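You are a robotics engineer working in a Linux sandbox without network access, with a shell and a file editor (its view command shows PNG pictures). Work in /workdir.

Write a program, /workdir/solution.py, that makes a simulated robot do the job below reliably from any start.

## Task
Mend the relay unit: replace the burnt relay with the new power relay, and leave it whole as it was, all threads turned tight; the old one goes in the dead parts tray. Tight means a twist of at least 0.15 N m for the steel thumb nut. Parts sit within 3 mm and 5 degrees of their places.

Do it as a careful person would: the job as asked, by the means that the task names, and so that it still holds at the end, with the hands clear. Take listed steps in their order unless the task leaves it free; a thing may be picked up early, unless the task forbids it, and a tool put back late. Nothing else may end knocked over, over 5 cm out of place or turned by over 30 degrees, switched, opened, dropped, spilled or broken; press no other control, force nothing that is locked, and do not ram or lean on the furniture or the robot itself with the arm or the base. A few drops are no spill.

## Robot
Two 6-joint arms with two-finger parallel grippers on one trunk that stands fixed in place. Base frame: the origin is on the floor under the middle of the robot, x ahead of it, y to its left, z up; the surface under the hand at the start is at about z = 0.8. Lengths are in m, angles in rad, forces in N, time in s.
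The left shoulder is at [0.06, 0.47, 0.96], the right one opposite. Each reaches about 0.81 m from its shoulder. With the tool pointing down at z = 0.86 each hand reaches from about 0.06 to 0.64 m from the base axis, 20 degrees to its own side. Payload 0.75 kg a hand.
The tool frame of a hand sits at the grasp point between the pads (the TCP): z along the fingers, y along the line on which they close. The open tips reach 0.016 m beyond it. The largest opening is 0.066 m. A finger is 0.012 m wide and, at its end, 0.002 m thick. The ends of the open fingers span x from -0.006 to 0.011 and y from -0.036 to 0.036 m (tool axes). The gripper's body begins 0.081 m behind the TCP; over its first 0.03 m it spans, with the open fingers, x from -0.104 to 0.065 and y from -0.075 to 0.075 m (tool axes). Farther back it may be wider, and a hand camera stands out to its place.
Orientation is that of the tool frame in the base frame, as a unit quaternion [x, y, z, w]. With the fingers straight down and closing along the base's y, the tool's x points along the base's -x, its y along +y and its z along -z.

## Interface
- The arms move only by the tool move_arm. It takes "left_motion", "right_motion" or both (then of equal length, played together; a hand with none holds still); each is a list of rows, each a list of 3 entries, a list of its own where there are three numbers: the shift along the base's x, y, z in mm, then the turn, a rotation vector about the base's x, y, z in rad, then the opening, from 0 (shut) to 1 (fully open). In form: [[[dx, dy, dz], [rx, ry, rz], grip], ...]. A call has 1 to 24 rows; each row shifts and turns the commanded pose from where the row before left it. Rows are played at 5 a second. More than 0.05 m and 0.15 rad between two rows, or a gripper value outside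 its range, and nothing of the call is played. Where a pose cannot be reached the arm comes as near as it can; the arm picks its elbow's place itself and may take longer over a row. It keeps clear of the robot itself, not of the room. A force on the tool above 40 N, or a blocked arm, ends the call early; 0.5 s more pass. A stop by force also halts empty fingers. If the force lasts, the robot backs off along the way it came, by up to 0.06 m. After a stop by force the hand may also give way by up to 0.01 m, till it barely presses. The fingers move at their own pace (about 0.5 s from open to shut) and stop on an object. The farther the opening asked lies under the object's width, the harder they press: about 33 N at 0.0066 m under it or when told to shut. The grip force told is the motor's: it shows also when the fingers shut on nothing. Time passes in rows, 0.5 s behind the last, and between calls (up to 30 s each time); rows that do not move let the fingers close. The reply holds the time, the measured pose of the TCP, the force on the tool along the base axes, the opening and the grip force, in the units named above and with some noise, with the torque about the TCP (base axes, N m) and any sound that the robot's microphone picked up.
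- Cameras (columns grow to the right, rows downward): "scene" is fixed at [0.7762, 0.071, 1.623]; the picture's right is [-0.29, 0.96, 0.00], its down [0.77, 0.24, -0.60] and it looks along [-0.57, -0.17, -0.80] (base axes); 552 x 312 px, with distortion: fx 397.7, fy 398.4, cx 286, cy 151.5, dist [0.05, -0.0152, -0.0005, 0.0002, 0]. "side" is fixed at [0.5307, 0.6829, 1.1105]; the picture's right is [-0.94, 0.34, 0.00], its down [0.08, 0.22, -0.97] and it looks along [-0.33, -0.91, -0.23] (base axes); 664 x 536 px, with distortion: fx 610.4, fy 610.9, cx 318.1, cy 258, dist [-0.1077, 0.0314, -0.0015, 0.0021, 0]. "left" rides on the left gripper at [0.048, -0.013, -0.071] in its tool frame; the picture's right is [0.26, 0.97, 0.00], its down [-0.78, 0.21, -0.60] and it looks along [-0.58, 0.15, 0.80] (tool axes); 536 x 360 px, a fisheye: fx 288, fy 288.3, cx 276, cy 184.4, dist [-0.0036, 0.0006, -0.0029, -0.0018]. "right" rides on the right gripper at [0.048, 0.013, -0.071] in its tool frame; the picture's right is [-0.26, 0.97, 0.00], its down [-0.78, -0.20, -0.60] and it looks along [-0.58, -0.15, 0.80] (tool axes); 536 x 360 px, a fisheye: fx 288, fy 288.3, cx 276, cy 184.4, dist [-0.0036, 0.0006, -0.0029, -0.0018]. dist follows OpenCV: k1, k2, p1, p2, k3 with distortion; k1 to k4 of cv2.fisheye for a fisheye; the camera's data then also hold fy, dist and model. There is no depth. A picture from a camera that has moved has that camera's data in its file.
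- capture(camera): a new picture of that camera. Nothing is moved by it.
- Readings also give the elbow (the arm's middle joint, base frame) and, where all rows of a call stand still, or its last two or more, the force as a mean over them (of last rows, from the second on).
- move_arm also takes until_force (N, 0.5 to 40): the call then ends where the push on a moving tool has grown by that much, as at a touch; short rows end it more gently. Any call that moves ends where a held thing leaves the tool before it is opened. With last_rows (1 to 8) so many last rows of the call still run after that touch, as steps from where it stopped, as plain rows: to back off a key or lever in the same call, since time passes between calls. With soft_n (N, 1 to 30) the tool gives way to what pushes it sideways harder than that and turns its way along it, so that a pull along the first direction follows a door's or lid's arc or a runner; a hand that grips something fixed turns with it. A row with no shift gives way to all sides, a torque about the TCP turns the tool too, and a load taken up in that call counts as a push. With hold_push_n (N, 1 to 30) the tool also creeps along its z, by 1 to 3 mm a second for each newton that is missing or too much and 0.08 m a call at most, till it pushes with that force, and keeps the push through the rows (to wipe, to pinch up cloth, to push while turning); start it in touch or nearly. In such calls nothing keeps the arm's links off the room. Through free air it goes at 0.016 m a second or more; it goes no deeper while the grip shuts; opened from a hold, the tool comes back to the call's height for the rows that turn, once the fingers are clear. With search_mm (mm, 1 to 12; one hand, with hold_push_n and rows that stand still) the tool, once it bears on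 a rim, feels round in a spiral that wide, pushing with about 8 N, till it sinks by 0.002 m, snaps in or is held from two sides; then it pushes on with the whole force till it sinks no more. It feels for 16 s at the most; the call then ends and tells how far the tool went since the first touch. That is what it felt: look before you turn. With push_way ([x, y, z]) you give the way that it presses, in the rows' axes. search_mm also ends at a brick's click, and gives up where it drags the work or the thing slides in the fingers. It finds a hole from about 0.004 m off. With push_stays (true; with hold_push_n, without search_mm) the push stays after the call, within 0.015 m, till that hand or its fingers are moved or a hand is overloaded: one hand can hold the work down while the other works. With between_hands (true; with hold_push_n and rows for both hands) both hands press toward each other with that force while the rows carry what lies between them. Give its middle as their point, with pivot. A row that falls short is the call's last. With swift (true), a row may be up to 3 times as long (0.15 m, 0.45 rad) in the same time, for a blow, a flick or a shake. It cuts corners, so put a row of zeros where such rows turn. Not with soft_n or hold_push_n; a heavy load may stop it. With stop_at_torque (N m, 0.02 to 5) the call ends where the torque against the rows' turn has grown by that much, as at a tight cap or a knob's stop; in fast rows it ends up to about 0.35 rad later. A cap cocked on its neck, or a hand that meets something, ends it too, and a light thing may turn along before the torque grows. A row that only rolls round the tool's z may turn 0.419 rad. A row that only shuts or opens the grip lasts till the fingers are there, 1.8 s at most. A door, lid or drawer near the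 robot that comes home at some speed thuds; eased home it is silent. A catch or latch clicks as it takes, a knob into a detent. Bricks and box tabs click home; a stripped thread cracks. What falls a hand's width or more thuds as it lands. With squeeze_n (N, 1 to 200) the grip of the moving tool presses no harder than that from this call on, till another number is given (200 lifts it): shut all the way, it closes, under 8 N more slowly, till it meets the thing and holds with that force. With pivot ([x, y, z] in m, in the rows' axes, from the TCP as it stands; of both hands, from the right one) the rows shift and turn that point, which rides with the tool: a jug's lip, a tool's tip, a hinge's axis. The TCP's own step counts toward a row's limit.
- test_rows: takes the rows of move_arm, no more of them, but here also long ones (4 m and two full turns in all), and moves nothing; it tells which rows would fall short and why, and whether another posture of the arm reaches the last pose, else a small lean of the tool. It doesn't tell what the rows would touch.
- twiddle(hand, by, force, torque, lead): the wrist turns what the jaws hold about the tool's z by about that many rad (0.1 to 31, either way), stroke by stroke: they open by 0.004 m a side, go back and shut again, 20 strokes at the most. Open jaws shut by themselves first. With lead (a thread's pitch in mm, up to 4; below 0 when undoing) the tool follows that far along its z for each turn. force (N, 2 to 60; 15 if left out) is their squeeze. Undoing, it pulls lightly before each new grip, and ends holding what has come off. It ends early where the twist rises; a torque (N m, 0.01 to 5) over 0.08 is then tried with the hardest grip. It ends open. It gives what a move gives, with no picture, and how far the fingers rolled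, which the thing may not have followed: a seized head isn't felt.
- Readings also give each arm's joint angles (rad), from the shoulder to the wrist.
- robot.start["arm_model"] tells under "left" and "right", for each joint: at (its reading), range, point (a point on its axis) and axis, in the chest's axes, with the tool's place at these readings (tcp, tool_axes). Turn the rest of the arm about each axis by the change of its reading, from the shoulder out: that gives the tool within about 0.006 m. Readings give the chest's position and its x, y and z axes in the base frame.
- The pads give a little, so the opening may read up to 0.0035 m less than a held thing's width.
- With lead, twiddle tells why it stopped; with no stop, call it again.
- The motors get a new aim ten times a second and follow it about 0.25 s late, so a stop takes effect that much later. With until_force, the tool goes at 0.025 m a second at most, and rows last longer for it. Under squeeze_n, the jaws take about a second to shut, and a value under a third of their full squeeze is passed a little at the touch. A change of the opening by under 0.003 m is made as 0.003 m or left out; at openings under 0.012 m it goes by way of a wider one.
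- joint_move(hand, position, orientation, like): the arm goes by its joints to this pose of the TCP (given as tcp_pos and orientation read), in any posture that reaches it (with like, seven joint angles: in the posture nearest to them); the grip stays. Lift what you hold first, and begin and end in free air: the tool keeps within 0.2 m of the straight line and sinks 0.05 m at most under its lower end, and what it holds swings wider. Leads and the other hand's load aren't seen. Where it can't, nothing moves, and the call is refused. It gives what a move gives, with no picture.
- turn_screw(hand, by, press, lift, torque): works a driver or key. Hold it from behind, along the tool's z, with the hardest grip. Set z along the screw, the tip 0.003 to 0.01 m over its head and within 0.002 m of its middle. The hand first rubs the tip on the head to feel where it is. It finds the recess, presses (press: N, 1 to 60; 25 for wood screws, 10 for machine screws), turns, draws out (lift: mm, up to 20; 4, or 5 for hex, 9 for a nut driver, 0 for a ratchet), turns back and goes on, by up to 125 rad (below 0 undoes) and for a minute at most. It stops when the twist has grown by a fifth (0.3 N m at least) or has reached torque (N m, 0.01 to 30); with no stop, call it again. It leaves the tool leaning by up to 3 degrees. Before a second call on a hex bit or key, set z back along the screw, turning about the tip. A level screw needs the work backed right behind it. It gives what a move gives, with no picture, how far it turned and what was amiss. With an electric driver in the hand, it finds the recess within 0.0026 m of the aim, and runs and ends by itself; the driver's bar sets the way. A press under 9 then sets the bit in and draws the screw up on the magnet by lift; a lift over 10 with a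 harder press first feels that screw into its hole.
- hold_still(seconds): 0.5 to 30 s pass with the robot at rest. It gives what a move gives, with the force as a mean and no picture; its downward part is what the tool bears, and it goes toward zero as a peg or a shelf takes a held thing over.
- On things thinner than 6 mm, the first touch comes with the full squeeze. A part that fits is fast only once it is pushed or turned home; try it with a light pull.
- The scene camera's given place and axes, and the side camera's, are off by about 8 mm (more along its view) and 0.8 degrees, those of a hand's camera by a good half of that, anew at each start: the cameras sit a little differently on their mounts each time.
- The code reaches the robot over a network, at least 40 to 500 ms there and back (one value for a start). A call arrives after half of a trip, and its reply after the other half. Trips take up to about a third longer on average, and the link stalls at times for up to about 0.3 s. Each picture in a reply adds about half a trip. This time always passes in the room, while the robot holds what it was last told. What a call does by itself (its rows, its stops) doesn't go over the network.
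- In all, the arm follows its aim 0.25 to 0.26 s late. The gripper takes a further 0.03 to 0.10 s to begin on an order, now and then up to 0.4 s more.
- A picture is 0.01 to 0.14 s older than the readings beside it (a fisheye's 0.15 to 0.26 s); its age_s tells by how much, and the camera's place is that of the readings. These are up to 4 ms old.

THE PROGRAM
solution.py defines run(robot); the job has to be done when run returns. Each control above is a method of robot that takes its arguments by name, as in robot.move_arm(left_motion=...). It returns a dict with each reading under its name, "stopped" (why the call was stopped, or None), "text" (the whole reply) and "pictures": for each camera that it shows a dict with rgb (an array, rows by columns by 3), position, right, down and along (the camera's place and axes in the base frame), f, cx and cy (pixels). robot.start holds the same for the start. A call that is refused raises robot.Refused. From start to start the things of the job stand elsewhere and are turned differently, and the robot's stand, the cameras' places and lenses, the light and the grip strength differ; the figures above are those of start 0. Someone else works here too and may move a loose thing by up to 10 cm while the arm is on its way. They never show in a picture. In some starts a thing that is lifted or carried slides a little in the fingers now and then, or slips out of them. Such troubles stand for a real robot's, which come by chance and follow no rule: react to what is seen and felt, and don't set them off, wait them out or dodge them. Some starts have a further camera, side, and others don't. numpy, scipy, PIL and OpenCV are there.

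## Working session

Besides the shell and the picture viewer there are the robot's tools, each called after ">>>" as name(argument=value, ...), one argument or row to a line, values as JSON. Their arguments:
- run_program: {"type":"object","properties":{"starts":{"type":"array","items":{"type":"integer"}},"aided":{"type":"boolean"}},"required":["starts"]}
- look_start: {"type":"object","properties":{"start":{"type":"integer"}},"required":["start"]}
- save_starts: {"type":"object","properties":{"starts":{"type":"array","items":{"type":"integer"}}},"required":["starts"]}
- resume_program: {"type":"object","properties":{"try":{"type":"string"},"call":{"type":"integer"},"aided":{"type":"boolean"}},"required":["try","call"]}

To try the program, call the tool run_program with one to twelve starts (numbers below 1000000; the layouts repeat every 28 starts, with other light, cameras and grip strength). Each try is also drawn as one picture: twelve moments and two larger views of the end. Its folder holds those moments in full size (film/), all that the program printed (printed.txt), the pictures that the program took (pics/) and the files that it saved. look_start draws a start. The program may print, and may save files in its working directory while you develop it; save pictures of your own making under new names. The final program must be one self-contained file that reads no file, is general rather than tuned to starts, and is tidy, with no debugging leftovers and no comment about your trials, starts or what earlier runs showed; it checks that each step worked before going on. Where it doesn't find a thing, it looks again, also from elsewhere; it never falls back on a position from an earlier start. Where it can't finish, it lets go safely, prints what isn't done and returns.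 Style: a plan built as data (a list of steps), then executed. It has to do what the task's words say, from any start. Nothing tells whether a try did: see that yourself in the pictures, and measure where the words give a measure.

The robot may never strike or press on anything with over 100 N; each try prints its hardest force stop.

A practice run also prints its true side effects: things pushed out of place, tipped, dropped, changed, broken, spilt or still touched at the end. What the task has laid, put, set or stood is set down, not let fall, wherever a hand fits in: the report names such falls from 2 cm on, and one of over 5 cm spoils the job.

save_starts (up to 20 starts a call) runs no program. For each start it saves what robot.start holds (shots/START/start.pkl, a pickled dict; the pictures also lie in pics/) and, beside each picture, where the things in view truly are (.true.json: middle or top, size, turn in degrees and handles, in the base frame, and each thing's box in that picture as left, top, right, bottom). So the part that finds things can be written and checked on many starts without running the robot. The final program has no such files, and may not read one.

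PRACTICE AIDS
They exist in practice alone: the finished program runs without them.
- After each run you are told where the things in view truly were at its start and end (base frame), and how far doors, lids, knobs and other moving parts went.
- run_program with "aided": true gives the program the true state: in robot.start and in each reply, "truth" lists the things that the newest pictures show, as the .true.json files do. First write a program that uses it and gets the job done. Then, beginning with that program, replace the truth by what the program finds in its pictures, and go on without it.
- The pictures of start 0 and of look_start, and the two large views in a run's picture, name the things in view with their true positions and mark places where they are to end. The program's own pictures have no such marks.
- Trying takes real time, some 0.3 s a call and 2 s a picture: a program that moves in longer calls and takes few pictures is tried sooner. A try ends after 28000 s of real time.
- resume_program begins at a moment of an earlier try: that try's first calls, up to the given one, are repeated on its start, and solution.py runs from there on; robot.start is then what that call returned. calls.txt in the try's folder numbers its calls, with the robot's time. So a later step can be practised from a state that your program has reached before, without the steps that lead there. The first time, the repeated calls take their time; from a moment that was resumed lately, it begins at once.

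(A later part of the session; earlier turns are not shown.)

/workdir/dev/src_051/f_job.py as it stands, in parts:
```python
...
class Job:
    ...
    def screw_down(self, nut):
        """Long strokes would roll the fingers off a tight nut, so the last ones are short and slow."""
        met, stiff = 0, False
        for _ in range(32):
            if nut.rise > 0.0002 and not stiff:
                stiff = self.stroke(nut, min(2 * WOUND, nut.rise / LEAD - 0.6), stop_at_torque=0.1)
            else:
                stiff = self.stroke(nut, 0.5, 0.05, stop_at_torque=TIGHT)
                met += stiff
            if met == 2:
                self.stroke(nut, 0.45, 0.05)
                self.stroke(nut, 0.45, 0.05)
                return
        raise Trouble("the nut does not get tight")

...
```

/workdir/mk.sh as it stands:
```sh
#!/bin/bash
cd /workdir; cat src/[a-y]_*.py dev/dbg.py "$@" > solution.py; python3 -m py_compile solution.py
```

>>> run_program(
  starts=[21,133,19,22],
  aided=true,
)

```text
start 21: the program ran to its end; ended at 765 s after 573 calls; force stops 0; side effects: none; picture: runs/054_start21/film.png
truly, at the start (base frame, m): relay unit middle [0.438, -0.073, 0.849], turned -102.0 degrees; unit cover middle [0.438, -0.073, 0.864], turned -102.0 degrees; power relay middle [0.46, -0.309, 0.815], turned 18.0 degrees; steel thumb nut middle [0.464, -0.007, 0.892], turned -102.0 degrees; steel thumb nut middle [0.435, -0.144, 0.892], turned -102.0 degrees; dead parts tray top [0.45, 0.164, 0.804], turned -69.0 degrees; relay holder middle [0.408, -0.26, 0.814], turned -75.0 degrees; dead parts tray middle [0.45, 0.164, 0.812], turned -69.0 degrees; jumper board middle [0.617, 0.067, 0.811], turned -73.0 degrees; edge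 connector adapter middle [0.6, 0.002, 0.804], turned -95.0 degrees; tin signal modulator middle [0.628, -0.143, 0.813], turned -98.0 degrees; red wire middle [0.631, -0.167, 0.803]; cell contact slider middle [0.6, -0.409, 0.839], slid to 0.0 (shut 0.0, open 0.007); blue wire middle [0.64, -0.181, 0.804]; orange wire middle [0.639, -0.166, 0.805]; 20-pin memory chip marked 006 middle [0.604, -0.049, 0.805], turned -102.0 degrees
truly, at the end (base frame, m): relay unit middle [0.439, -0.072, 0.849], turned -103.0 degrees; unit cover middle [0.439, -0.072, 0.864], turned -103.0 degrees; power relay middle [0.46, -0.309, 0.815], turned 18.0 degrees; steel thumb nut middle [0.465, -0.006, 0.892], turned -150.0 degrees; steel thumb nut middle [0.435, -0.143, 0.892], turned -102.0 degrees; dead parts tray top [0.45, 0.164, 0.804], turned -69.0 degrees; edge connector adapter middle [0.6, 0.002, 0.804], turned -95.0 degrees; 20-pin memory chip marked 006 middle [0.604, -0.049, 0.805], turned -102.0 degrees; 20-pin memory chip marked 005 middle [0.614, -0.05, 0.805], turned -112.0 degrees; jumper board middle [0.617, 0.067, 0.811], turned -73.0 degrees; 16-pin memory chip middle [0.628, -0.054, 0.805], turned -98.0 degrees; dead parts tray middle [0.45, 0.164, 0.812], turned -69.0 degrees; clear relay middle [0.648, -0.008, 0.812], turned -83.0 degrees; slot cover middle [0.647, -0.078, 0.805], turned -59.0 degrees; tin signal modulator middle [0.628, -0.143, 0.813], turned -98.0 degrees; nylon plug middle [0.668, -0.055, 0.808], turned -66.0 degrees
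truly, parts that move: cell contact slider slides from 0 (shut) to 7 (open) mm: 0 at the start, 0 to 0 on the way, 0 at the end; chip tester test key slides from 0 (shut) to 2 (open) mm: -0 at the start, -0 to -0 on the way, -0 at the end; cell tester load key slides from 0 (shut) to 2 (open) mm: -0 at the start, -0 to -0 on the way, -0 at the end; chip tester power switch slides from 0 (shut) to 12 (open) mm: 0 at the start, 0 to 0 on the way, 0 at the end
Done #573 t764

start 133: the program ran to its end; ended at 645 s after 487 calls; force stops 0; side effects: none; picture: runs/054_start133/film.png
truly, at the start (base frame, m): relay unit middle [0.438, -0.073, 0.849], turned -102.0 degrees; unit cover middle [0.438, -0.073, 0.864], turned -102.0 degrees; power relay middle [0.46, -0.309, 0.815], turned 18.0 degrees; steel thumb nut middle [0.464, -0.007, 0.892], turned -102.0 degrees; steel thumb nut middle [0.435, -0.144, 0.892], turned -102.0 degrees; dead parts tray top [0.45, 0.164, 0.804], turned -69.0 degrees; relay holder middle [0.408, -0.26, 0.814], turned -75.0 degrees; dead parts tray middle [0.45, 0.164, 0.812], turned -69.0 degrees; cell contact slider middle [0.6, -0.409, 0.839], slid to 0.0 (shut 0.0, open 0.007); tin signal modulator middle [0.628, -0.143, 0.813], turned -98.0 degrees; red wire middle [0.631, -0.167, 0.803]; blue wire middle [0.64, -0.181, 0.804]; orange wire middle [0.639, -0.166, 0.805]; black wire middle [0.652, -0.184, 0.808]; black wire middle [0.651, -0.172, 0.807]; 20-pin memory chip marked 006 middle [0.604, -0.049, 0.805], turned -102.0 degrees
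truly, at the end (base frame, m): relay unit middle [0.439, -0.072, 0.849], turned -102.0 degrees; unit cover middle [0.439, -0.072, 0.864], turned -102.0 degrees; power relay middle [0.46, -0.309, 0.815], turned 18.0 degrees; steel thumb nut middle [0.465, -0.007, 0.892], turned -125.0 degrees; steel thumb nut middle [0.435, -0.143, 0.892], turned -102.0 degrees; dead parts tray top [0.45, 0.164, 0.804], turned -69.0 degrees; edge connector adapter middle [0.6, 0.002, 0.804], turned -95.0 degrees; 20-pin memory chip marked 006 middle [0.604, -0.049, 0.805], turned -102.0 degrees; 20-pin memory chip marked 005 middle [0.614, -0.05, 0.805], turned -112.0 degrees; jumper board middle [0.617, 0.067, 0.811], turned -73.0 degrees; 16-pin memory chip middle [0.628, -0.054, 0.805], turned -98.0 degrees; dead parts tray middle [0.45, 0.164, 0.812], turned -69.0 degrees; clear relay middle [0.648, -0.008, 0.812], turned -83.0 degrees; slot cover middle [0.647, -0.078, 0.805], turned -59.0 degrees; tin signal modulator middle [0.628, -0.143, 0.813], turned -98.0 degrees; nylon plug middle [0.668, -0.055, 0.808], turned -66.0 degrees
truly, parts that move: cell contact slider slides from 0 (shut) to 7 (open) mm: 0 at the start, 0 to 0 on the way, 0 at the end; cell tester load key slides from 0 (shut) to 2 (open) mm: -0 at the start, -0 to -0 on the way, -0 at the end; chip tester test key slides from 0 (shut) to 2 (open) mm: -0 at the start, -0 to -0 on the way, -0 at the end; sprung cell contact slides from 0 (shut) to 4 (open) mm: -0 at the start, -0 to -0 on the way, -0 at the end
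Done #487 t645

start 19: the program ran to its end; ended at 564 s after 384 calls; force stops 0; side effects: none; picture: runs/054_start19/film.png
truly, at the start (base frame, m): relay unit middle [0.456, -0.109, 0.849], turned -123.0 degrees; unit cover middle [0.456, -0.109, 0.864], turned -123.0 degrees; power relay middle [0.478, -0.334, 0.82], turned -108.0 degrees; steel thumb nut middle [0.504, -0.057, 0.892], turned -123.0 degrees; steel thumb nut middle [0.427, -0.174, 0.892], turned -123.0 degrees; dead parts tray top [0.499, 0.154, 0.804], turned -96.0 degrees; dead parts tray middle [0.499, 0.154, 0.812], turned -96.0 degrees; relay holder middle [0.53, -0.337, 0.814], turned -115.0 degrees; tin signal modulator middle [0.678, -0.193, 0.813], turned -98.0 degrees; 20-pin memory chip marked 006 middle [0.654, -0.1, 0.805], turned -102.0 degrees; red wire middle [0.681, -0.217, 0.803]; 20-pin memory chip marked 005 middle [0.664, -0.101, 0.805], turned -112.0 degrees; jumper board middle [0.667, 0.017, 0.811], turned -73.0 degrees; orange wire middle [0.689, -0.216, 0.805]; blue wire middle [0.69, -0.231, 0.804]; edge connector adapter middle [0.65, -0.049, 0.804], turned -95.0 degrees
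truly, at the end (base frame, m): relay unit middle [0.456, -0.108, 0.849], turned -123.0 degrees; unit cover middle [0.456, -0.108, 0.864], turned -123.0 degrees; power relay middle [0.478, -0.334, 0.82], turned -108.0 degrees; steel thumb nut middle [0.504, -0.057, 0.892], turned -148.0 degrees; steel thumb nut middle [0.427, -0.173, 0.892], turned -123.0 degrees; dead parts tray top [0.499, 0.154, 0.804], turned -96.0 degrees; edge connector adapter middle [0.65, -0.049, 0.804], turned -95.0 degrees; 20-pin memory chip marked 006 middle [0.654, -0.1, 0.805], turned -102.0 degrees; 20-pin memory chip marked 005 middle [0.664, -0.101, 0.805], turned -112.0 degrees; jumper board middle [0.667, 0.017, 0.811], turned -73.0 degrees; 16-pin memory chip middle [0.678, -0.104, 0.805], turned -98.0 degrees; clear relay middle [0.698, -0.058, 0.812], turned -83.0 degrees; slot cover middle [0.697, -0.128, 0.805], turned -59.0 degrees; dead parts tray middle [0.499, 0.154, 0.812], turned -96.0 degrees; tin signal modulator middle [0.678, -0.193, 0.813], turned -98.0 degrees; nylon plug middle [0.718, -0.105, 0.808], turned -66.0 degrees
truly, parts that move: cell contact slider slides from 0 (shut) to 7 (open) mm: 0 at the start, 0 to 0 on the way, 0 at the end; cell tester load key slides from 0 (shut) to 2 (open) mm: -0 at the start, -0 to -0 on the way, -0 at the end; chip tester test key slides from 0 (shut) to 2 (open) mm: -0 at the start, -0 to -0 on the way, -0 at the end
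Done #384 t563

start 22: the program ran to its end; ended at 555 s after 386 calls; force stops 0; side effects: none; picture: runs/054_start22/film.png
truly, at the start (base frame, m): relay unit middle [0.447, -0.069, 0.849], turned -76.0 degrees; unit cover middle [0.447, -0.069, 0.864], turned -76.0 degrees; power relay middle [0.485, -0.31, 0.822], turned 98.0 degrees; steel thumb nut middle [0.442, 0.002, 0.892], turned -76.0 degrees; steel thumb nut middle [0.475, -0.134, 0.892], turned -76.0 degrees; dead parts tray top [0.46, 0.137, 0.804], turned -79.0 degrees; dead parts tray middle [0.46, 0.137, 0.812], turned -79.0 degrees; relay holder middle [0.504, -0.344, 0.814], turned -123.0 degrees; 20-pin memory chip marked 006 middle [0.654, -0.1, 0.805], turned -102.0 degrees; tin signal modulator middle [0.678, -0.193, 0.813], turned -98.0 degrees; 20-pin memory chip marked 005 middle [0.664, -0.101, 0.805], turned -112.0 degrees; red wire middle [0.681, -0.217, 0.803]; edge connector adapter middle [0.65, -0.049, 0.804], turned -95.0 degrees; orange wire middle [0.689, -0.216, 0.805]; 16-pin memory chip middle [0.678, -0.104, 0.805], turned -98.0 degrees; blue wire middle [0.69, -0.231, 0.804]
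truly, at the end (base frame, m): relay unit middle [0.446, -0.068, 0.849], turned -76.0 degrees; unit cover middle [0.446, -0.068, 0.864], turned -76.0 degrees; power relay middle [0.485, -0.31, 0.822], turned 98.0 degrees; steel thumb nut middle [0.44, 0.003, 0.892], turned -102.0 degrees; steel thumb nut middle [0.475, -0.132, 0.892], turned -75.0 degrees; dead parts tray top [0.46, 0.137, 0.804], turned -79.0 degrees; dead parts tray middle [0.46, 0.137, 0.812], turned -79.0 degrees; edge connector adapter middle [0.65, -0.049, 0.804], turned -95.0 degrees; jumper board middle [0.667, 0.017, 0.811], turned -73.0 degrees; 20-pin memory chip marked 006 middle [0.654, -0.1, 0.805], turned -102.0 degrees; 20-pin memory chip marked 005 middle [0.664, -0.101, 0.805], turned -112.0 degrees; clear relay middle [0.698, -0.058, 0.812], turned -83.0 degrees; 16-pin memory chip middle [0.678, -0.104, 0.805], turned -98.0 degrees; printer port bracket middle [0.727, 0.028, 0.813], turned -82.0 degrees; slot cover middle [0.697, -0.128, 0.805], turned -59.0 degrees; nylon plug middle [0.718, -0.105, 0.808], turned -66.0 degrees
truly, parts that move: chip tester power switch slides from 0 (shut) to 12 (open) mm: 0 at the start, 0 to 0 on the way, 0 at the end; chip tester test key slides from 0 (shut) to 2 (open) mm: -0 at the start, -0 to -0 on the way, -0 at the end; cell contact slider slides from 0 (shut) to 7 (open) mm: 0 at the start, 0 to 0 on the way, 0 at the end
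Done #386 t555
```

```bash
cd /workdir; for d in runs/054_*; do echo $d; grep -E "CYCLE|stroke|from yaw|PRINT" $d/log.txt | awk '/CYCLE/{printf "\n%s %s: ",$2,$3} /stroke/{s=($4=="True"?"*":"") $6} /from yaw/{printf "%s(%s) ",$3,s; s=""} /PRINT/{print}'; done
```

```text
runs/054_start133

right 0.611: -0(-5.50) 36(*1.12) 90(0.50) 117(*2.37) -99(0.47) -69(*0.34) -46(0.50) -20(0.50) -1(*0.30) 14(0.46) 24(0.46) 29() 
right 0.611: 29(-5.49) 97(*0.94) 141(0.51) 174(*3.39) 11(*0.21) 12(*0.28) 15(0.45) 22(0.46) 23() 
right 0.611: 23(-5.51) 66(4.90) -89(0.48) -63(0.52) -32(0.48) -5(*0.31) 14(*0.30) 16(0.44) 22(0.46) 23() PRINT #487 t645 Done #487 t645 w 0.0225
runs/054_start19

right 0.604: -0(-5.50) 51(4.90) -69(0.49) -47(0.50) -18(0.49) 10(*0.14) 17(*0.13) 20(0.45) 30(0.46) 31() 
right 0.604: 31(-5.51) 80(4.90) -9(0.50) 11(*0.19) 21(*0.13) 21(0.45) 31(0.44) 31() 
right 0.604: 31(-5.51) 80(4.87) 3(0.51) 17(*0.12) 20(*0.14) 21(0.44) 25(0.45) 25() PRINT #384 t563 Done #384 t563 w 0.0224
runs/054_start21

right 0.611: -0(-5.49) 35(4.89) -90(0.49) -63(0.50) -34(0.51) -4(*0.35) 16(*0.40) 19(0.45) 21(0.45) 22() 
right 0.611: 22(-5.51) 66(*1.11) 118(0.50) 147(*0.47) 172(0.56) 164(*1.38) -123(0.48) -97(0.52) -65(0.50) -34(0.50) -5(*0.29) 14(*0.38) 19(0.45) 20(0.43) 22() 
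right 0.611: 22(-5.51) 66(*0.97) 135(0.52) 162(3.40) -78(0.50) -51(0.51) -29(0.50) -2(0.50) 18(0.51) 20(*0.38) 21(0.49) 32(0.51) 36(*0.15) 36(0.46) 36(0.42) 47() PRINT #573 t764 Done #573 t764 w 0.0221
runs/054_start22

left 0.604: -0(-5.49) 43(4.90) -34(0.50) -5(*0.35) 14(*0.27) 21(0.45) 24(0.45) 25() 
left 0.604: 25(-5.49) 74(4.89) -17(0.49) 5(*0.26) 20(*0.30) 22(0.45) 24(0.44) 25() 
left 0.604: 25(-5.51) 72(4.91) -17(0.50) 5(*0.25) 19(*0.31) 21(0.46) 25(0.46) 26() PRINT #386 t555 Done #386 t555 w 0.0226
```

```bash
cd /workdir; sed -i 's/            if met == 2:/            if met == 3:/' src/f_job.py; grep -l -i crack runs/*/log.txt | head; for n in 040 041 042 043 044 045 046 047 048 049 050 051 053; do echo "$n: $(ls -d runs/${n}_* 2>/dev/null| wc -l) runs; injected: $(cat runs/${n}_*/log.txt 2>/dev/null | grep -o 'INJECTED DROP [a-z]* *[a-z]*' | cut -c15- | sort | uniq -c | tr -s ' \n' ' ') | slipped: $(cat runs/${n}_*/log.txt 2>/dev/null| grep -o 'the [a-z]* *[a-z]* slipped' | sort | uniq -c | tr -s ' \n' ' ')"; done; grep -h "cover slipped" runs/0*/log.txt | cut -c1-120 | head -20
```

```text
040: 4 runs; injected:  | slipped:  2 the cover slipped 1 the new relay slipped 1 the thumb nut slipped 
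041: 1 runs; injected:  | slipped: 
042: 1 runs; injected:  | slipped: 
043: 12 runs; injected:  | slipped:  1 the cover slipped 3 the new relay slipped 5 the thumb nut slipped 
044: 12 runs; injected:  11 thumb nut  | slipped:  12 the thumb nut slipped 
045: 12 runs; injected:  38 thumb nut  | slipped:  42 the thumb nut slipped 
046: 0 runs; injected:  | slipped: 
047: 12 runs; injected:  | slipped:  3 the new relay slipped 2 the thumb nut slipped 
048: 12 runs; injected:  | slipped:  2 the cover slipped 2 the thumb nut slipped 
049: 2 runs; injected:  | slipped: 
050: 12 runs; injected:  9 burnt relay  | slipped:  10 the burnt relay slipped 1 the cover slipped 
051: 12 runs; injected:  | slipped:  1 the burnt relay slipped 3 the thumb nut slipped 
053: 12 runs; injected:  | slipped:  1 the thumb nut slipped 
PRINT #595 t906 Could not put the cover on: the cover slipped out of the right hand.
PRINT #629 t962 Could not put the cover on: the cover slipped out of the right hand.
PRINT #410 t650 Could not take off the cover: the cover slipped out of the right hand. w 0.0124
PRINT #328 t478 Could not take off the cover: the cover slipped out of the right hand. w 0.0126
PRINT #312 t471 Could not take off the cover: the cover slipped out of the right hand. w 0.0125
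PRINT #438 t618 Could not take off the cover: the cover slipped out of the right hand. w 0.0125
```

```bash
cd /workdir; cat > dev/x.py <<'E'
STOP=13
DROPS={2:(0.02,1.0),6:(0.01,0.8),10:(0.02,0.6),11:(0.02,0.8)}
E
./mk.sh dev/wrap.py dev/x.py
```

```text
(no output)
```

>>> run_program(
  starts=[136,137,138,140,141,142,143,144,145,146,147,149],
  aided=true,
)

```text
start 136: the program ran to its end; ended at 1647 s after 1127 calls; force stops 0; side effects: none; picture: runs/055_start136/film.png
truly, at the start (base frame, m): relay unit middle [0.344, -0.065, 0.849], turned -116.0 degrees; unit cover middle [0.344, -0.065, 0.864], turned -116.0 degrees; power relay middle [0.425, -0.235, 0.822], turned 101.0 degrees; steel thumb nut middle [0.385, -0.007, 0.892], turned -116.0 degrees; steel thumb nut middle [0.325, -0.133, 0.892], turned -116.0 degrees; dead parts tray top [0.364, 0.13, 0.804], turned -10.0 degrees; dead parts tray middle [0.364, 0.13, 0.812], turned -10.0 degrees; relay holder middle [0.437, -0.273, 0.814], turned -82.0 degrees; jumper board middle [0.567, 0.067, 0.811], turned -73.0 degrees; edge connector adapter middle [0.55, 0.001, 0.804], turned -95.0 degrees; 20-pin memory chip marked 006 middle [0.554, -0.05, 0.805], turned -102.0 degrees; 20-pin memory chip marked 005 middle [0.564, -0.051, 0.805], turned -112.0 degrees; clear relay middle [0.598, -0.008, 0.812], turned -83.0 degrees; 16-pin memory chip middle [0.578, -0.054, 0.805], turned -98.0 degrees; tin signal modulator middle [0.578, -0.143, 0.813], turned -98.0 degrees; printer port bracket middle [0.627, 0.078, 0.813], turned -82.0 degrees
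truly, at the end (base frame, m): relay unit middle [0.336, -0.072, 0.849], turned -112.0 degrees; unit cover middle [0.336, -0.072, 0.864], turned -112.0 degrees; power relay middle [0.31, -0.062, 0.856], turned -112.0 degrees; power relay middle [0.292, -0.106, 0.855], turned -112.0 degrees; steel thumb nut middle [0.455, -0.41, 0.807], turned -128.0 degrees; steel thumb nut middle [0.321, -0.142, 0.898], turned -76.0 degrees; burnt relay middle [0.363, 0.132, 0.816], turned -138.0 degrees; dead parts tray top [0.364, 0.13, 0.804], turned -10.0 degrees; relay holder middle [0.437, -0.273, 0.814], turned -82.0 degrees; 20-pin memory chip marked 006 middle [0.554, -0.05, 0.805], turned -102.0 degrees; tin signal modulator middle [0.578, -0.143, 0.813], turned -98.0 degrees; 20-pin memory chip marked 005 middle [0.564, -0.051, 0.805], turned -112.0 degrees; red wire middle [0.581, -0.167, 0.803]; orange wire middle [0.589, -0.166, 0.805]; 16-pin memory chip middle [0.578, -0.054, 0.805], turned -98.0 degrees; blue wire middle [0.59, -0.181, 0.804]
truly, parts that move: cell contact slider slides from 0 (shut) to 7 (open) mm: 0 at the start, 0 to 0 on the way, 0 at the end; cell tester load key slides from 0 (shut) to 2 (open) mm: -0 at the start, -0 to -0 on the way, -0 at the end; test socket lid turns from 0 (shut) to 105 (open) degrees: -0 at the start, -0 to -0 on the way, -0 at the end; chip tester test key slides from 0 (shut) to 2 (open) mm: -0 at the start, -0 to -0 on the way, -0 at the end; chip tester power switch slides from 0 (shut) to 12 (open) mm: 0 at the start, 0 to 0 on the way, 0 at the end; sprung cell contact slides from 0 (shut) to 4 (open) mm: -0 at the start, -0 to -0 on the way, -0 at the end
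Could not take off the cover: the cover slipped out of the right hand.
Could not take off the cover: the cover slipped out of the right hand.
Could not plug in the new relay: the new relay slipped out of the right hand.
Could not plug in the new relay: the new relay is not home.
Could not put the cover on: the cover slipped out of the right hand.
Could not put the cover on: the cover catches on something.
Done #1127 t1647

start 137: the program ran to its end; ended at 1502 s after 1008 calls; force stops 0; side effects: none; picture: runs/055_start137/film.png
truly, at the start (base frame, m): relay unit middle [0.463, -0.056, 0.849], turned -61.0 degrees; unit cover middle [0.463, -0.056, 0.864], turned -61.0 degrees; power relay middle [0.526, -0.293, 0.822], turned 52.0 degrees; steel thumb nut middle [0.439, 0.011, 0.892], turned -61.0 degrees; steel thumb nut middle [0.507, -0.111, 0.892], turned -61.0 degrees; dead parts tray top [0.54, 0.215, 0.804], turned -97.0 degrees; dead parts tray middle [0.54, 0.215, 0.812], turned -97.0 degrees; relay holder middle [0.538, -0.253, 0.814], turned -63.0 degrees; jumper board middle [0.667, 0.067, 0.811], turned -73.0 degrees; edge connector adapter middle [0.65, 0.002, 0.804], turned -95.0 degrees; 20-pin memory chip marked 006 middle [0.654, -0.049, 0.805], turned -102.0 degrees; 20-pin memory chip marked 005 middle [0.664, -0.05, 0.805], turned -112.0 degrees; clear relay middle [0.698, -0.008, 0.812], turned -83.0 degrees; 16-pin memory chip middle [0.678, -0.054, 0.805], turned -98.0 degrees; tin signal modulator middle [0.678, -0.143, 0.813], turned -98.0 degrees; printer port bracket middle [0.727, 0.078, 0.813], turned -82.0 degrees
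truly, at the end (base frame, m): relay unit middle [0.452, -0.066, 0.849], turned -61.0 degrees; unit cover middle [0.452, -0.066, 0.864], turned -61.0 degrees; power relay middle [0.405, -0.037, 0.855], turned -61.0 degrees; power relay middle [0.428, -0.079, 0.855], turned -61.0 degrees; steel thumb nut middle [0.383, 0.152, 0.807], turned 5.0 degrees; steel thumb nut middle [0.497, -0.121, 0.898], turned -7.0 degrees; burnt relay middle [0.538, 0.218, 0.816], turned -118.0 degrees; dead parts tray top [0.54, 0.215, 0.804], turned -97.0 degrees; relay holder middle [0.538, -0.253, 0.814], turned -63.0 degrees; 20-pin memory chip marked 006 middle [0.654, -0.049, 0.805], turned -102.0 degrees; tin signal modulator middle [0.678, -0.143, 0.813], turned -98.0 degrees; 20-pin memory chip marked 005 middle [0.664, -0.05, 0.805], turned -112.0 degrees; red wire middle [0.681, -0.167, 0.803]; 16-pin memory chip middle [0.678, -0.054, 0.805], turned -98.0 degrees; orange wire middle [0.689, -0.166, 0.805]; edge connector adapter middle [0.65, 0.002, 0.804], turned -95.0 degrees
truly, parts that move: cell contact slider slides from 0 (shut) to 7 (open) mm: 0 at the start, 0 to 0 on the way, 0 at the end; sprung cell contact slides from 0 (shut) to 4 (open) mm: -0 at the start, -0 to -0 on the way, -0 at the end; chip tester test key slides from 0 (shut) to 2 (open) mm: -0 at the start, -0 to -0 on the way, -0 at the end; chip tester power switch slides from 0 (shut) to 12 (open) mm: 0 at the start, 0 to 0 on the way, 0 at the end; cell tester load key slides from 0 (shut) to 2 (open) mm: -0 at the start, -0 to -0 on the way, -0 at the end; test socket lid turns from 0 (shut) to 105 (open) degrees: -0 at the start, -0 to -0 on the way, -0 at the end
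Could not stand the new relay up: the new relay slipped out of the right hand.
Could not take off the cover: the cover slipped out of the right hand.
Could not plug in the new relay: the new relay slipped out of the right hand.
Could not plug in the new relay: the new relay is not home.
Could not put the cover on: the cover slipped out of the right hand.
Done #1008 t1502

start 138: the program ran to its end; ended at 1079 s after 723 calls; force stops 0; side effects: none; picture: runs/055_start138/film.png
truly, at the start (base frame, m): relay unit middle [0.391, -0.128, 0.849], turned -83.0 degrees; unit cover middle [0.391, -0.128, 0.864], turned -83.0 degrees; power relay middle [0.382, -0.313, 0.822], turned 121.0 degrees; steel thumb nut middle [0.395, -0.057, 0.892], turned -83.0 degrees; steel thumb nut middle [0.411, -0.196, 0.892], turned -83.0 degrees; dead parts tray top [0.434, 0.061, 0.804], turned 86.0 degrees; dead parts tray middle [0.434, 0.061, 0.812], turned 86.0 degrees; relay holder middle [0.416, -0.336, 0.814], turned -79.0 degrees; edge connector adapter middle [0.55, -0.048, 0.804], turned -95.0 degrees; jumper board middle [0.567, 0.017, 0.811], turned -73.0 degrees; cell contact slider middle [0.55, -0.459, 0.839], slid to 0.0 (shut 0.0, open 0.007); 20-pin memory chip marked 006 middle [0.554, -0.099, 0.805], turned -102.0 degrees; 20-pin memory chip marked 005 middle [0.564, -0.1, 0.805], turned -112.0 degrees; tin signal modulator middle [0.578, -0.193, 0.813], turned -98.0 degrees; red wire middle [0.581, -0.217, 0.803]; blue wire middle [0.59, -0.231, 0.804]
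truly, at the end (base frame, m): relay unit middle [0.383, -0.131, 0.849], turned -82.0 degrees; unit cover middle [0.401, -0.798, 0.84], turned -90.0 degrees; power relay middle [0.349, -0.087, 0.855], turned -82.0 degrees; power relay middle [0.383, -0.128, 0.843], turned -169.0 degrees; power relay middle [0.362, -0.183, 0.855], turned -82.0 degrees; steel thumb nut middle [0.458, -0.467, 0.807], turned -99.0 degrees; steel thumb nut middle [0.354, -0.562, 0.807], turned -97.0 degrees; burnt relay middle [0.432, 0.066, 0.816], turned -139.0 degrees; dead parts tray top [0.434, 0.061, 0.804], turned 86.0 degrees; relay holder middle [0.416, -0.336, 0.814], turned -79.0 degrees; chip tray middle [0.55, 0.56, 0.805], turned -90.0 degrees; aa battery middle [0.56, -0.577, 0.807], turned 0.0 degrees; aa battery middle [0.56, -0.605, 0.807], turned 0.0 degrees; chip tester test key middle [0.568, 0.412, 0.84], slid to -0.0 (shut 0.0, open 0.002); aa battery middle [0.56, -0.633, 0.807], turned 0.0 degrees; cell tester middle [0.58, -0.485, 0.821], turned -90.0 degrees
truly, parts that move: cell contact slider slides from 0 (shut) to 7 (open) mm: 0 at the start, 0 to 0 on the way, 0 at the end; chip tester test key slides from 0 (shut) to 2 (open) mm: -0 at the start, -0 to -0 on the way, -0 at the end; chip tester power switch slides from 0 (shut) to 12 (open) mm: 0 at the start, 0 to 0 on the way, 0 at the end; test socket lid turns from 0 (shut) to 105 (open) degrees: -0 at the start, -0 to -0 on the way, -0 at the end; cell tester load key slides from 0 (shut) to 2 (open) mm: -0 at the start, -0 to -0 on the way, -0 at the end
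Could not take off the cover: the cover slipped out of the right hand.
Could not plug in the new relay: the new relay slipped out of the right hand.
Could not plug in the new relay: the right fingers missed the new relay.
Could not plug in the new relay: the right fingers missed the new relay.
Could not plug in the new relay: something is in the way of the right fingers.
Could not plug in the new relay: something is in the way of the right fingers.
Could not plug in the new relay: something is in the way of the right fingers.
Not done: plug in the new relay

start 140: the program ran to its end; ended at 1317 s after 910 calls; force stops 0; side effects: none; picture: runs/055_start140/film.png
truly, at the start (base frame, m): relay unit middle [0.378, -0.079, 0.849], turned -116.0 degrees; unit cover middle [0.378, -0.079, 0.864], turned -116.0 degrees; power relay middle [0.435, -0.354, 0.817], turned 99.0 degrees; steel thumb nut middle [0.42, -0.021, 0.892], turned -116.0 degrees; steel thumb nut middle [0.358, -0.147, 0.892], turned -116.0 degrees; dead parts tray top [0.424, 0.144, 0.804], turned -100.0 degrees; dead parts tray middle [0.424, 0.144, 0.812], turned -100.0 degrees; relay holder middle [0.46, -0.299, 0.814], turned -90.0 degrees; jumper board middle [0.617, 0.017, 0.811], turned -73.0 degrees; edge connector adapter middle [0.6, -0.048, 0.804], turned -95.0 degrees; chip tester power switch middle [0.617, 0.344, 0.845], slid to 0.0 (shut 0.0, open 0.012); 20-pin memory chip marked 006 middle [0.604, -0.099, 0.805], turned -102.0 degrees; 20-pin memory chip marked 005 middle [0.614, -0.1, 0.805], turned -112.0 degrees; tin signal modulator middle [0.628, -0.193, 0.813], turned -98.0 degrees; printer port bracket middle [0.677, 0.028, 0.813], turned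 -82.0 degrees; clear relay middle [0.648, -0.058, 0.812], turned -83.0 degrees
truly, at the end (base frame, m): relay unit middle [0.373, -0.081, 0.849], turned -114.0 degrees; unit cover middle [0.374, -0.081, 0.864], turned -114.0 degrees; power relay middle [0.347, -0.07, 0.855], turned -114.0 degrees; steel thumb nut middle [0.327, -0.296, 0.807], turned -93.0 degrees; steel thumb nut middle [0.356, -0.15, 0.898], turned -81.0 degrees; burnt relay middle [0.425, 0.146, 0.816], turned -132.0 degrees; dead parts tray top [0.424, 0.144, 0.804], turned -100.0 degrees; relay holder middle [0.46, -0.299, 0.814], turned -90.0 degrees; 20-pin memory chip marked 006 middle [0.604, -0.099, 0.805], turned -102.0 degrees; 20-pin memory chip marked 005 middle [0.614, -0.1, 0.805], turned -112.0 degrees; edge connector adapter middle [0.6, -0.048, 0.804], turned -95.0 degrees; tin signal modulator middle [0.628, -0.193, 0.813], turned -98.0 degrees; 16-pin memory chip middle [0.628, -0.104, 0.805], turned -98.0 degrees; red wire middle [0.631, -0.217, 0.803]; orange wire middle [0.639, -0.216, 0.805]; slot cover middle [0.647, -0.128, 0.805], turned -59.0 degrees
truly, parts that move: chip tester power switch slides from 0 (shut) to 12 (open) mm: 0 at the start, 0 to 0 on the way, 0 at the end; cell contact slider slides from 0 (shut) to 7 (open) mm: 0 at the start, 0 to 0 on the way, 0 at the end; cell tester load key slides from 0 (shut) to 2 (open) mm: -0 at the start, -0 to -0 on the way, -0 at the end; test socket lid turns from 0 (shut) to 105 (open) degrees: -0 at the start, -0 to -0 on the way, -0 at the end; chip tester test key slides from 0 (shut) to 2 (open) mm: -0 at the start, -0 to -0 on the way, -0 at the end
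Could not stand the new relay up: the new relay slipped out of the right hand.
Could not take off the cover: the cover slipped out of the right hand.
Could not plug in the new relay: the new relay slipped out of the right hand.
Could not put the cover on: the cover slipped out of the right hand.
Done #910 t1317

start 141: the program ran to its end; ended at 1828 s after 1080 calls; force stops 0; side effects: none; picture: runs/055_start141/film.png
truly, at the start (base frame, m): relay unit middle [0.416, -0.08, 0.849], turned -72.0 degrees; unit cover middle [0.416, -0.08, 0.864], turned -72.0 degrees; power relay middle [0.477, -0.278, 0.822], turned 36.0 degrees; steel thumb nut middle [0.405, -0.01, 0.892], turned -72.0 degrees; steel thumb nut middle [0.449, -0.143, 0.892], turned -72.0 degrees; dead parts tray top [0.474, 0.116, 0.804], turned -84.0 degrees; dead parts tray middle [0.474, 0.116, 0.812], turned -84.0 degrees; relay holder middle [0.528, -0.267, 0.814], turned -118.0 degrees; 20-pin memory chip marked 006 middle [0.654, -0.1, 0.805], turned -102.0 degrees; tin signal modulator middle [0.678, -0.193, 0.813], turned -98.0 degrees; 20-pin memory chip marked 005 middle [0.664, -0.101, 0.805], turned -112.0 degrees; red wire middle [0.681, -0.217, 0.803]; orange wire middle [0.689, -0.216, 0.805]; blue wire middle [0.69, -0.231, 0.804]; edge connector adapter middle [0.65, -0.049, 0.804], turned -95.0 degrees; 16-pin memory chip middle [0.678, -0.104, 0.805], turned -98.0 degrees
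truly, at the end (base frame, m): relay unit middle [0.412, -0.083, 0.849], turned -71.0 degrees; unit cover middle [0.413, -0.083, 0.864], turned -71.0 degrees; power relay middle [0.37, -0.047, 0.855], turned -71.0 degrees; power relay middle [0.386, -0.092, 0.855], turned -71.0 degrees; steel thumb nut middle [0.562, -0.398, 0.807], turned -74.0 degrees; steel thumb nut middle [0.446, -0.145, 0.898], turned -33.0 degrees; burnt relay middle [0.471, 0.118, 0.816], turned -131.0 degrees; dead parts tray top [0.474, 0.116, 0.804], turned -84.0 degrees; relay holder middle [0.528, -0.267, 0.814], turned -118.0 degrees; 20-pin memory chip marked 006 middle [0.654, -0.1, 0.805], turned -102.0 degrees; 20-pin memory chip marked 005 middle [0.664, -0.101, 0.805], turned -112.0 degrees; edge connector adapter middle [0.65, -0.049, 0.804], turned -95.0 degrees; tin signal modulator middle [0.678, -0.193, 0.813], turned -98.0 degrees; 16-pin memory chip middle [0.678, -0.104, 0.805], turned -98.0 degrees; red wire middle [0.681, -0.217, 0.803]; orange wire middle [0.689, -0.216, 0.805]
truly, parts that move: cell contact slider slides from 0 (shut) to 7 (open) mm: 0 at the start, 0 to 0 on the way, 0 at the end; cell tester load key slides from 0 (shut) to 2 (open) mm: -0 at the start, -0 to -0 on the way, -0 at the end; chip tester test key slides from 0 (shut) to 2 (open) mm: -0 at the start, -0 to -0 on the way, -0 at the end; chip tester power switch slides from 0 (shut) to 12 (open) mm: 0 at the start, 0 to 0 on the way, 0 at the end; test socket lid turns from 0 (shut) to 105 (open) degrees: -0 at the start, -0 to -0 on the way, -0 at the end; sprung cell contact slides from 0 (shut) to 4 (open) mm: -0 at the start, -0 to -0 on the way, -0 at the end
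Could not stand the new relay up: the new relay slipped out of the right hand.
Could not take off the cover: the cover slipped out of the right hand.
Could not plug in the new relay: the new relay slipped out of the right hand.
Could not put the cover on: the cover slipped out of the right hand.
Done #1080 t1828

start 142: the program ran to its end; ended at 1530 s after 1112 calls; force stops 0; side effects: none; picture: runs/055_start142/film.png
truly, at the start (base frame, m): relay unit middle [0.401, -0.111, 0.849], turned -87.0 degrees; unit cover middle [0.401, -0.111, 0.864], turned -87.0 degrees; power relay middle [0.412, -0.357, 0.814], turned -66.0 degrees; steel thumb nut middle [0.409, -0.041, 0.892], turned -87.0 degrees; steel thumb nut middle [0.416, -0.181, 0.892], turned -87.0 degrees; dead parts tray top [0.431, 0.167, 0.804], turned -86.0 degrees; dead parts tray middle [0.431, 0.167, 0.812], turned -86.0 degrees; jumper board middle [0.567, 0.017, 0.811], turned -73.0 degrees; edge connector adapter middle [0.55, -0.048, 0.804], turned -95.0 degrees; relay holder middle [0.43, -0.279, 0.814], turned -76.0 degrees; 20-pin memory chip marked 006 middle [0.554, -0.099, 0.805], turned -102.0 degrees; clear relay middle [0.598, -0.058, 0.812], turned -83.0 degrees; printer port bracket middle [0.627, 0.028, 0.813], turned -82.0 degrees; 20-pin memory chip marked 005 middle [0.564, -0.1, 0.805], turned -112.0 degrees; 16-pin memory chip middle [0.578, -0.104, 0.805], turned -98.0 degrees; chip tester power switch middle [0.567, 0.344, 0.845], slid to 0.0 (shut 0.0, open 0.012)
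truly, at the end (base frame, m): relay unit middle [0.397, -0.114, 0.849], turned -86.0 degrees; unit cover middle [0.397, -0.114, 0.864], turned -86.0 degrees; power relay middle [0.369, -0.116, 0.855], turned -86.0 degrees; steel thumb nut middle [0.307, -0.321, 0.807], turned -69.0 degrees; steel thumb nut middle [0.414, -0.183, 0.898], turned 47.0 degrees; burnt relay middle [0.426, 0.168, 0.816], turned -129.0 degrees; dead parts tray top [0.431, 0.166, 0.804], turned -86.0 degrees; relay holder middle [0.43, -0.279, 0.814], turned -76.0 degrees; tin signal modulator middle [0.578, -0.193, 0.813], turned -98.0 degrees; 20-pin memory chip marked 006 middle [0.554, -0.099, 0.805], turned -102.0 degrees; red wire middle [0.581, -0.217, 0.803]; 20-pin memory chip marked 005 middle [0.564, -0.1, 0.805], turned -112.0 degrees; orange wire middle [0.589, -0.216, 0.805]; 16-pin memory chip middle [0.578, -0.104, 0.805], turned -98.0 degrees; blue wire middle [0.59, -0.231, 0.804]; black wire middle [0.601, -0.222, 0.807]
truly, parts that move: chip tester power switch slides from 0 (shut) to 12 (open) mm: 0 at the start, 0 to 0 on the way, 0 at the end; cell contact slider slides from 0 (shut) to 7 (open) mm: 0 at the start, 0 to 0 on the way, 0 at the end; sprung cell contact slides from 0 (shut) to 4 (open) mm: -0 at the start, -0 to -0 on the way, -0 at the end; cell tester load key slides from 0 (shut) to 2 (open) mm: -0 at the start, -0 to -0 on the way, -0 at the end; chip tester test key slides from 0 (shut) to 2 (open) mm: -0 at the start, -0 to -0 on the way, -0 at the end; test socket lid turns from 0 (shut) to 105 (open) degrees: -0 at the start, -0 to -0 on the way, -0 at the end
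Could not stand the new relay up: the new relay slipped out of the right hand.
Could not take off the cover: the cover slipped out of the right hand.
Could not plug in the new relay: the new relay slipped out of the right hand.
Could not put the cover on: the cover slipped out of the right hand.
Done #1112 t1530

start 143: the program ran to its end; ended at 1860 s after 1012 calls; force stops 0; side effects: none; picture: runs/055_start143/film.png
truly, at the start (base frame, m): relay unit middle [0.342, -0.055, 0.849], turned -109.0 degrees; unit cover middle [0.342, -0.055, 0.864], turned -109.0 degrees; power relay middle [0.433, -0.269, 0.833], turned -98.0 degrees; steel thumb nut middle [0.376, 0.007, 0.892], turned -109.0 degrees; steel thumb nut middle [0.33, -0.125, 0.892], turned -109.0 degrees; dead parts tray top [0.408, 0.168, 0.804], turned -118.0 degrees; relay holder middle [0.431, -0.269, 0.814], turned -98.0 degrees; dead parts tray middle [0.408, 0.168, 0.812], turned -118.0 degrees; tin signal modulator middle [0.578, -0.143, 0.813], turned -98.0 degrees; 20-pin memory chip marked 006 middle [0.554, -0.049, 0.805], turned -102.0 degrees; 20-pin memory chip marked 005 middle [0.564, -0.05, 0.805], turned -112.0 degrees; red wire middle [0.581, -0.167, 0.803]; orange wire middle [0.589, -0.166, 0.805]; blue wire middle [0.59, -0.181, 0.804]; 16-pin memory chip middle [0.578, -0.054, 0.805], turned -98.0 degrees; edge connector adapter middle [0.55, 0.002, 0.804], turned -95.0 degrees
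truly, at the end (base frame, m): relay unit middle [0.337, -0.056, 0.849], turned -107.0 degrees; unit cover middle [0.337, -0.056, 0.864], turned -107.0 degrees; power relay middle [0.324, -0.002, 0.855], turned -107.0 degrees; power relay middle [0.31, -0.048, 0.855], turned -107.0 degrees; steel thumb nut middle [0.451, 0.344, 0.807], turned -25.0 degrees; steel thumb nut middle [0.328, -0.127, 0.898], turned -65.0 degrees; burnt relay middle [0.407, 0.171, 0.816], turned -130.0 degrees; dead parts tray top [0.408, 0.168, 0.804], turned -118.0 degrees; relay holder middle [0.431, -0.269, 0.814], turned -98.0 degrees; 20-pin memory chip marked 006 middle [0.554, -0.049, 0.805], turned -102.0 degrees; 20-pin memory chip marked 005 middle [0.564, -0.05, 0.805], turned -112.0 degrees; tin signal modulator middle [0.578, -0.143, 0.813], turned -98.0 degrees; red wire middle [0.581, -0.167, 0.803]; edge connector adapter middle [0.55, 0.002, 0.804], turned -95.0 degrees; 16-pin memory chip middle [0.578, -0.054, 0.805], turned -98.0 degrees; orange wire middle [0.589, -0.166, 0.805]
truly, parts that move: cell contact slider slides from 0 (shut) to 7 (open) mm: 0 at the start, 0 to 0 on the way, 0 at the end; cell tester load key slides from 0 (shut) to 2 (open) mm: -0 at the start, -0 to -0 on the way, -0 at the end; chip tester test key slides from 0 (shut) to 2 (open) mm: -0 at the start, -0 to -0 on the way, -0 at the end; chip tester power switch slides from 0 (shut) to 12 (open) mm: 0 at the start, 0 to 0 on the way, 0 at the end; test socket lid turns from 0 (shut) to 105 (open) degrees: -0 at the start, -0 to -0 on the way, -0 at the end; sprung cell contact slides from 0 (shut) to 4 (open) mm: -0 at the start, -0 to -0 on the way, -0 at the end
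Could not take off the cover: the cover slipped out of the right hand.
Could not plug in the new relay: the new relay slipped out of the right hand.
Could not plug in the new relay: the new relay is not home.
Could not put the cover on: the cover slipped out of the right hand.
Done #1012 t1860

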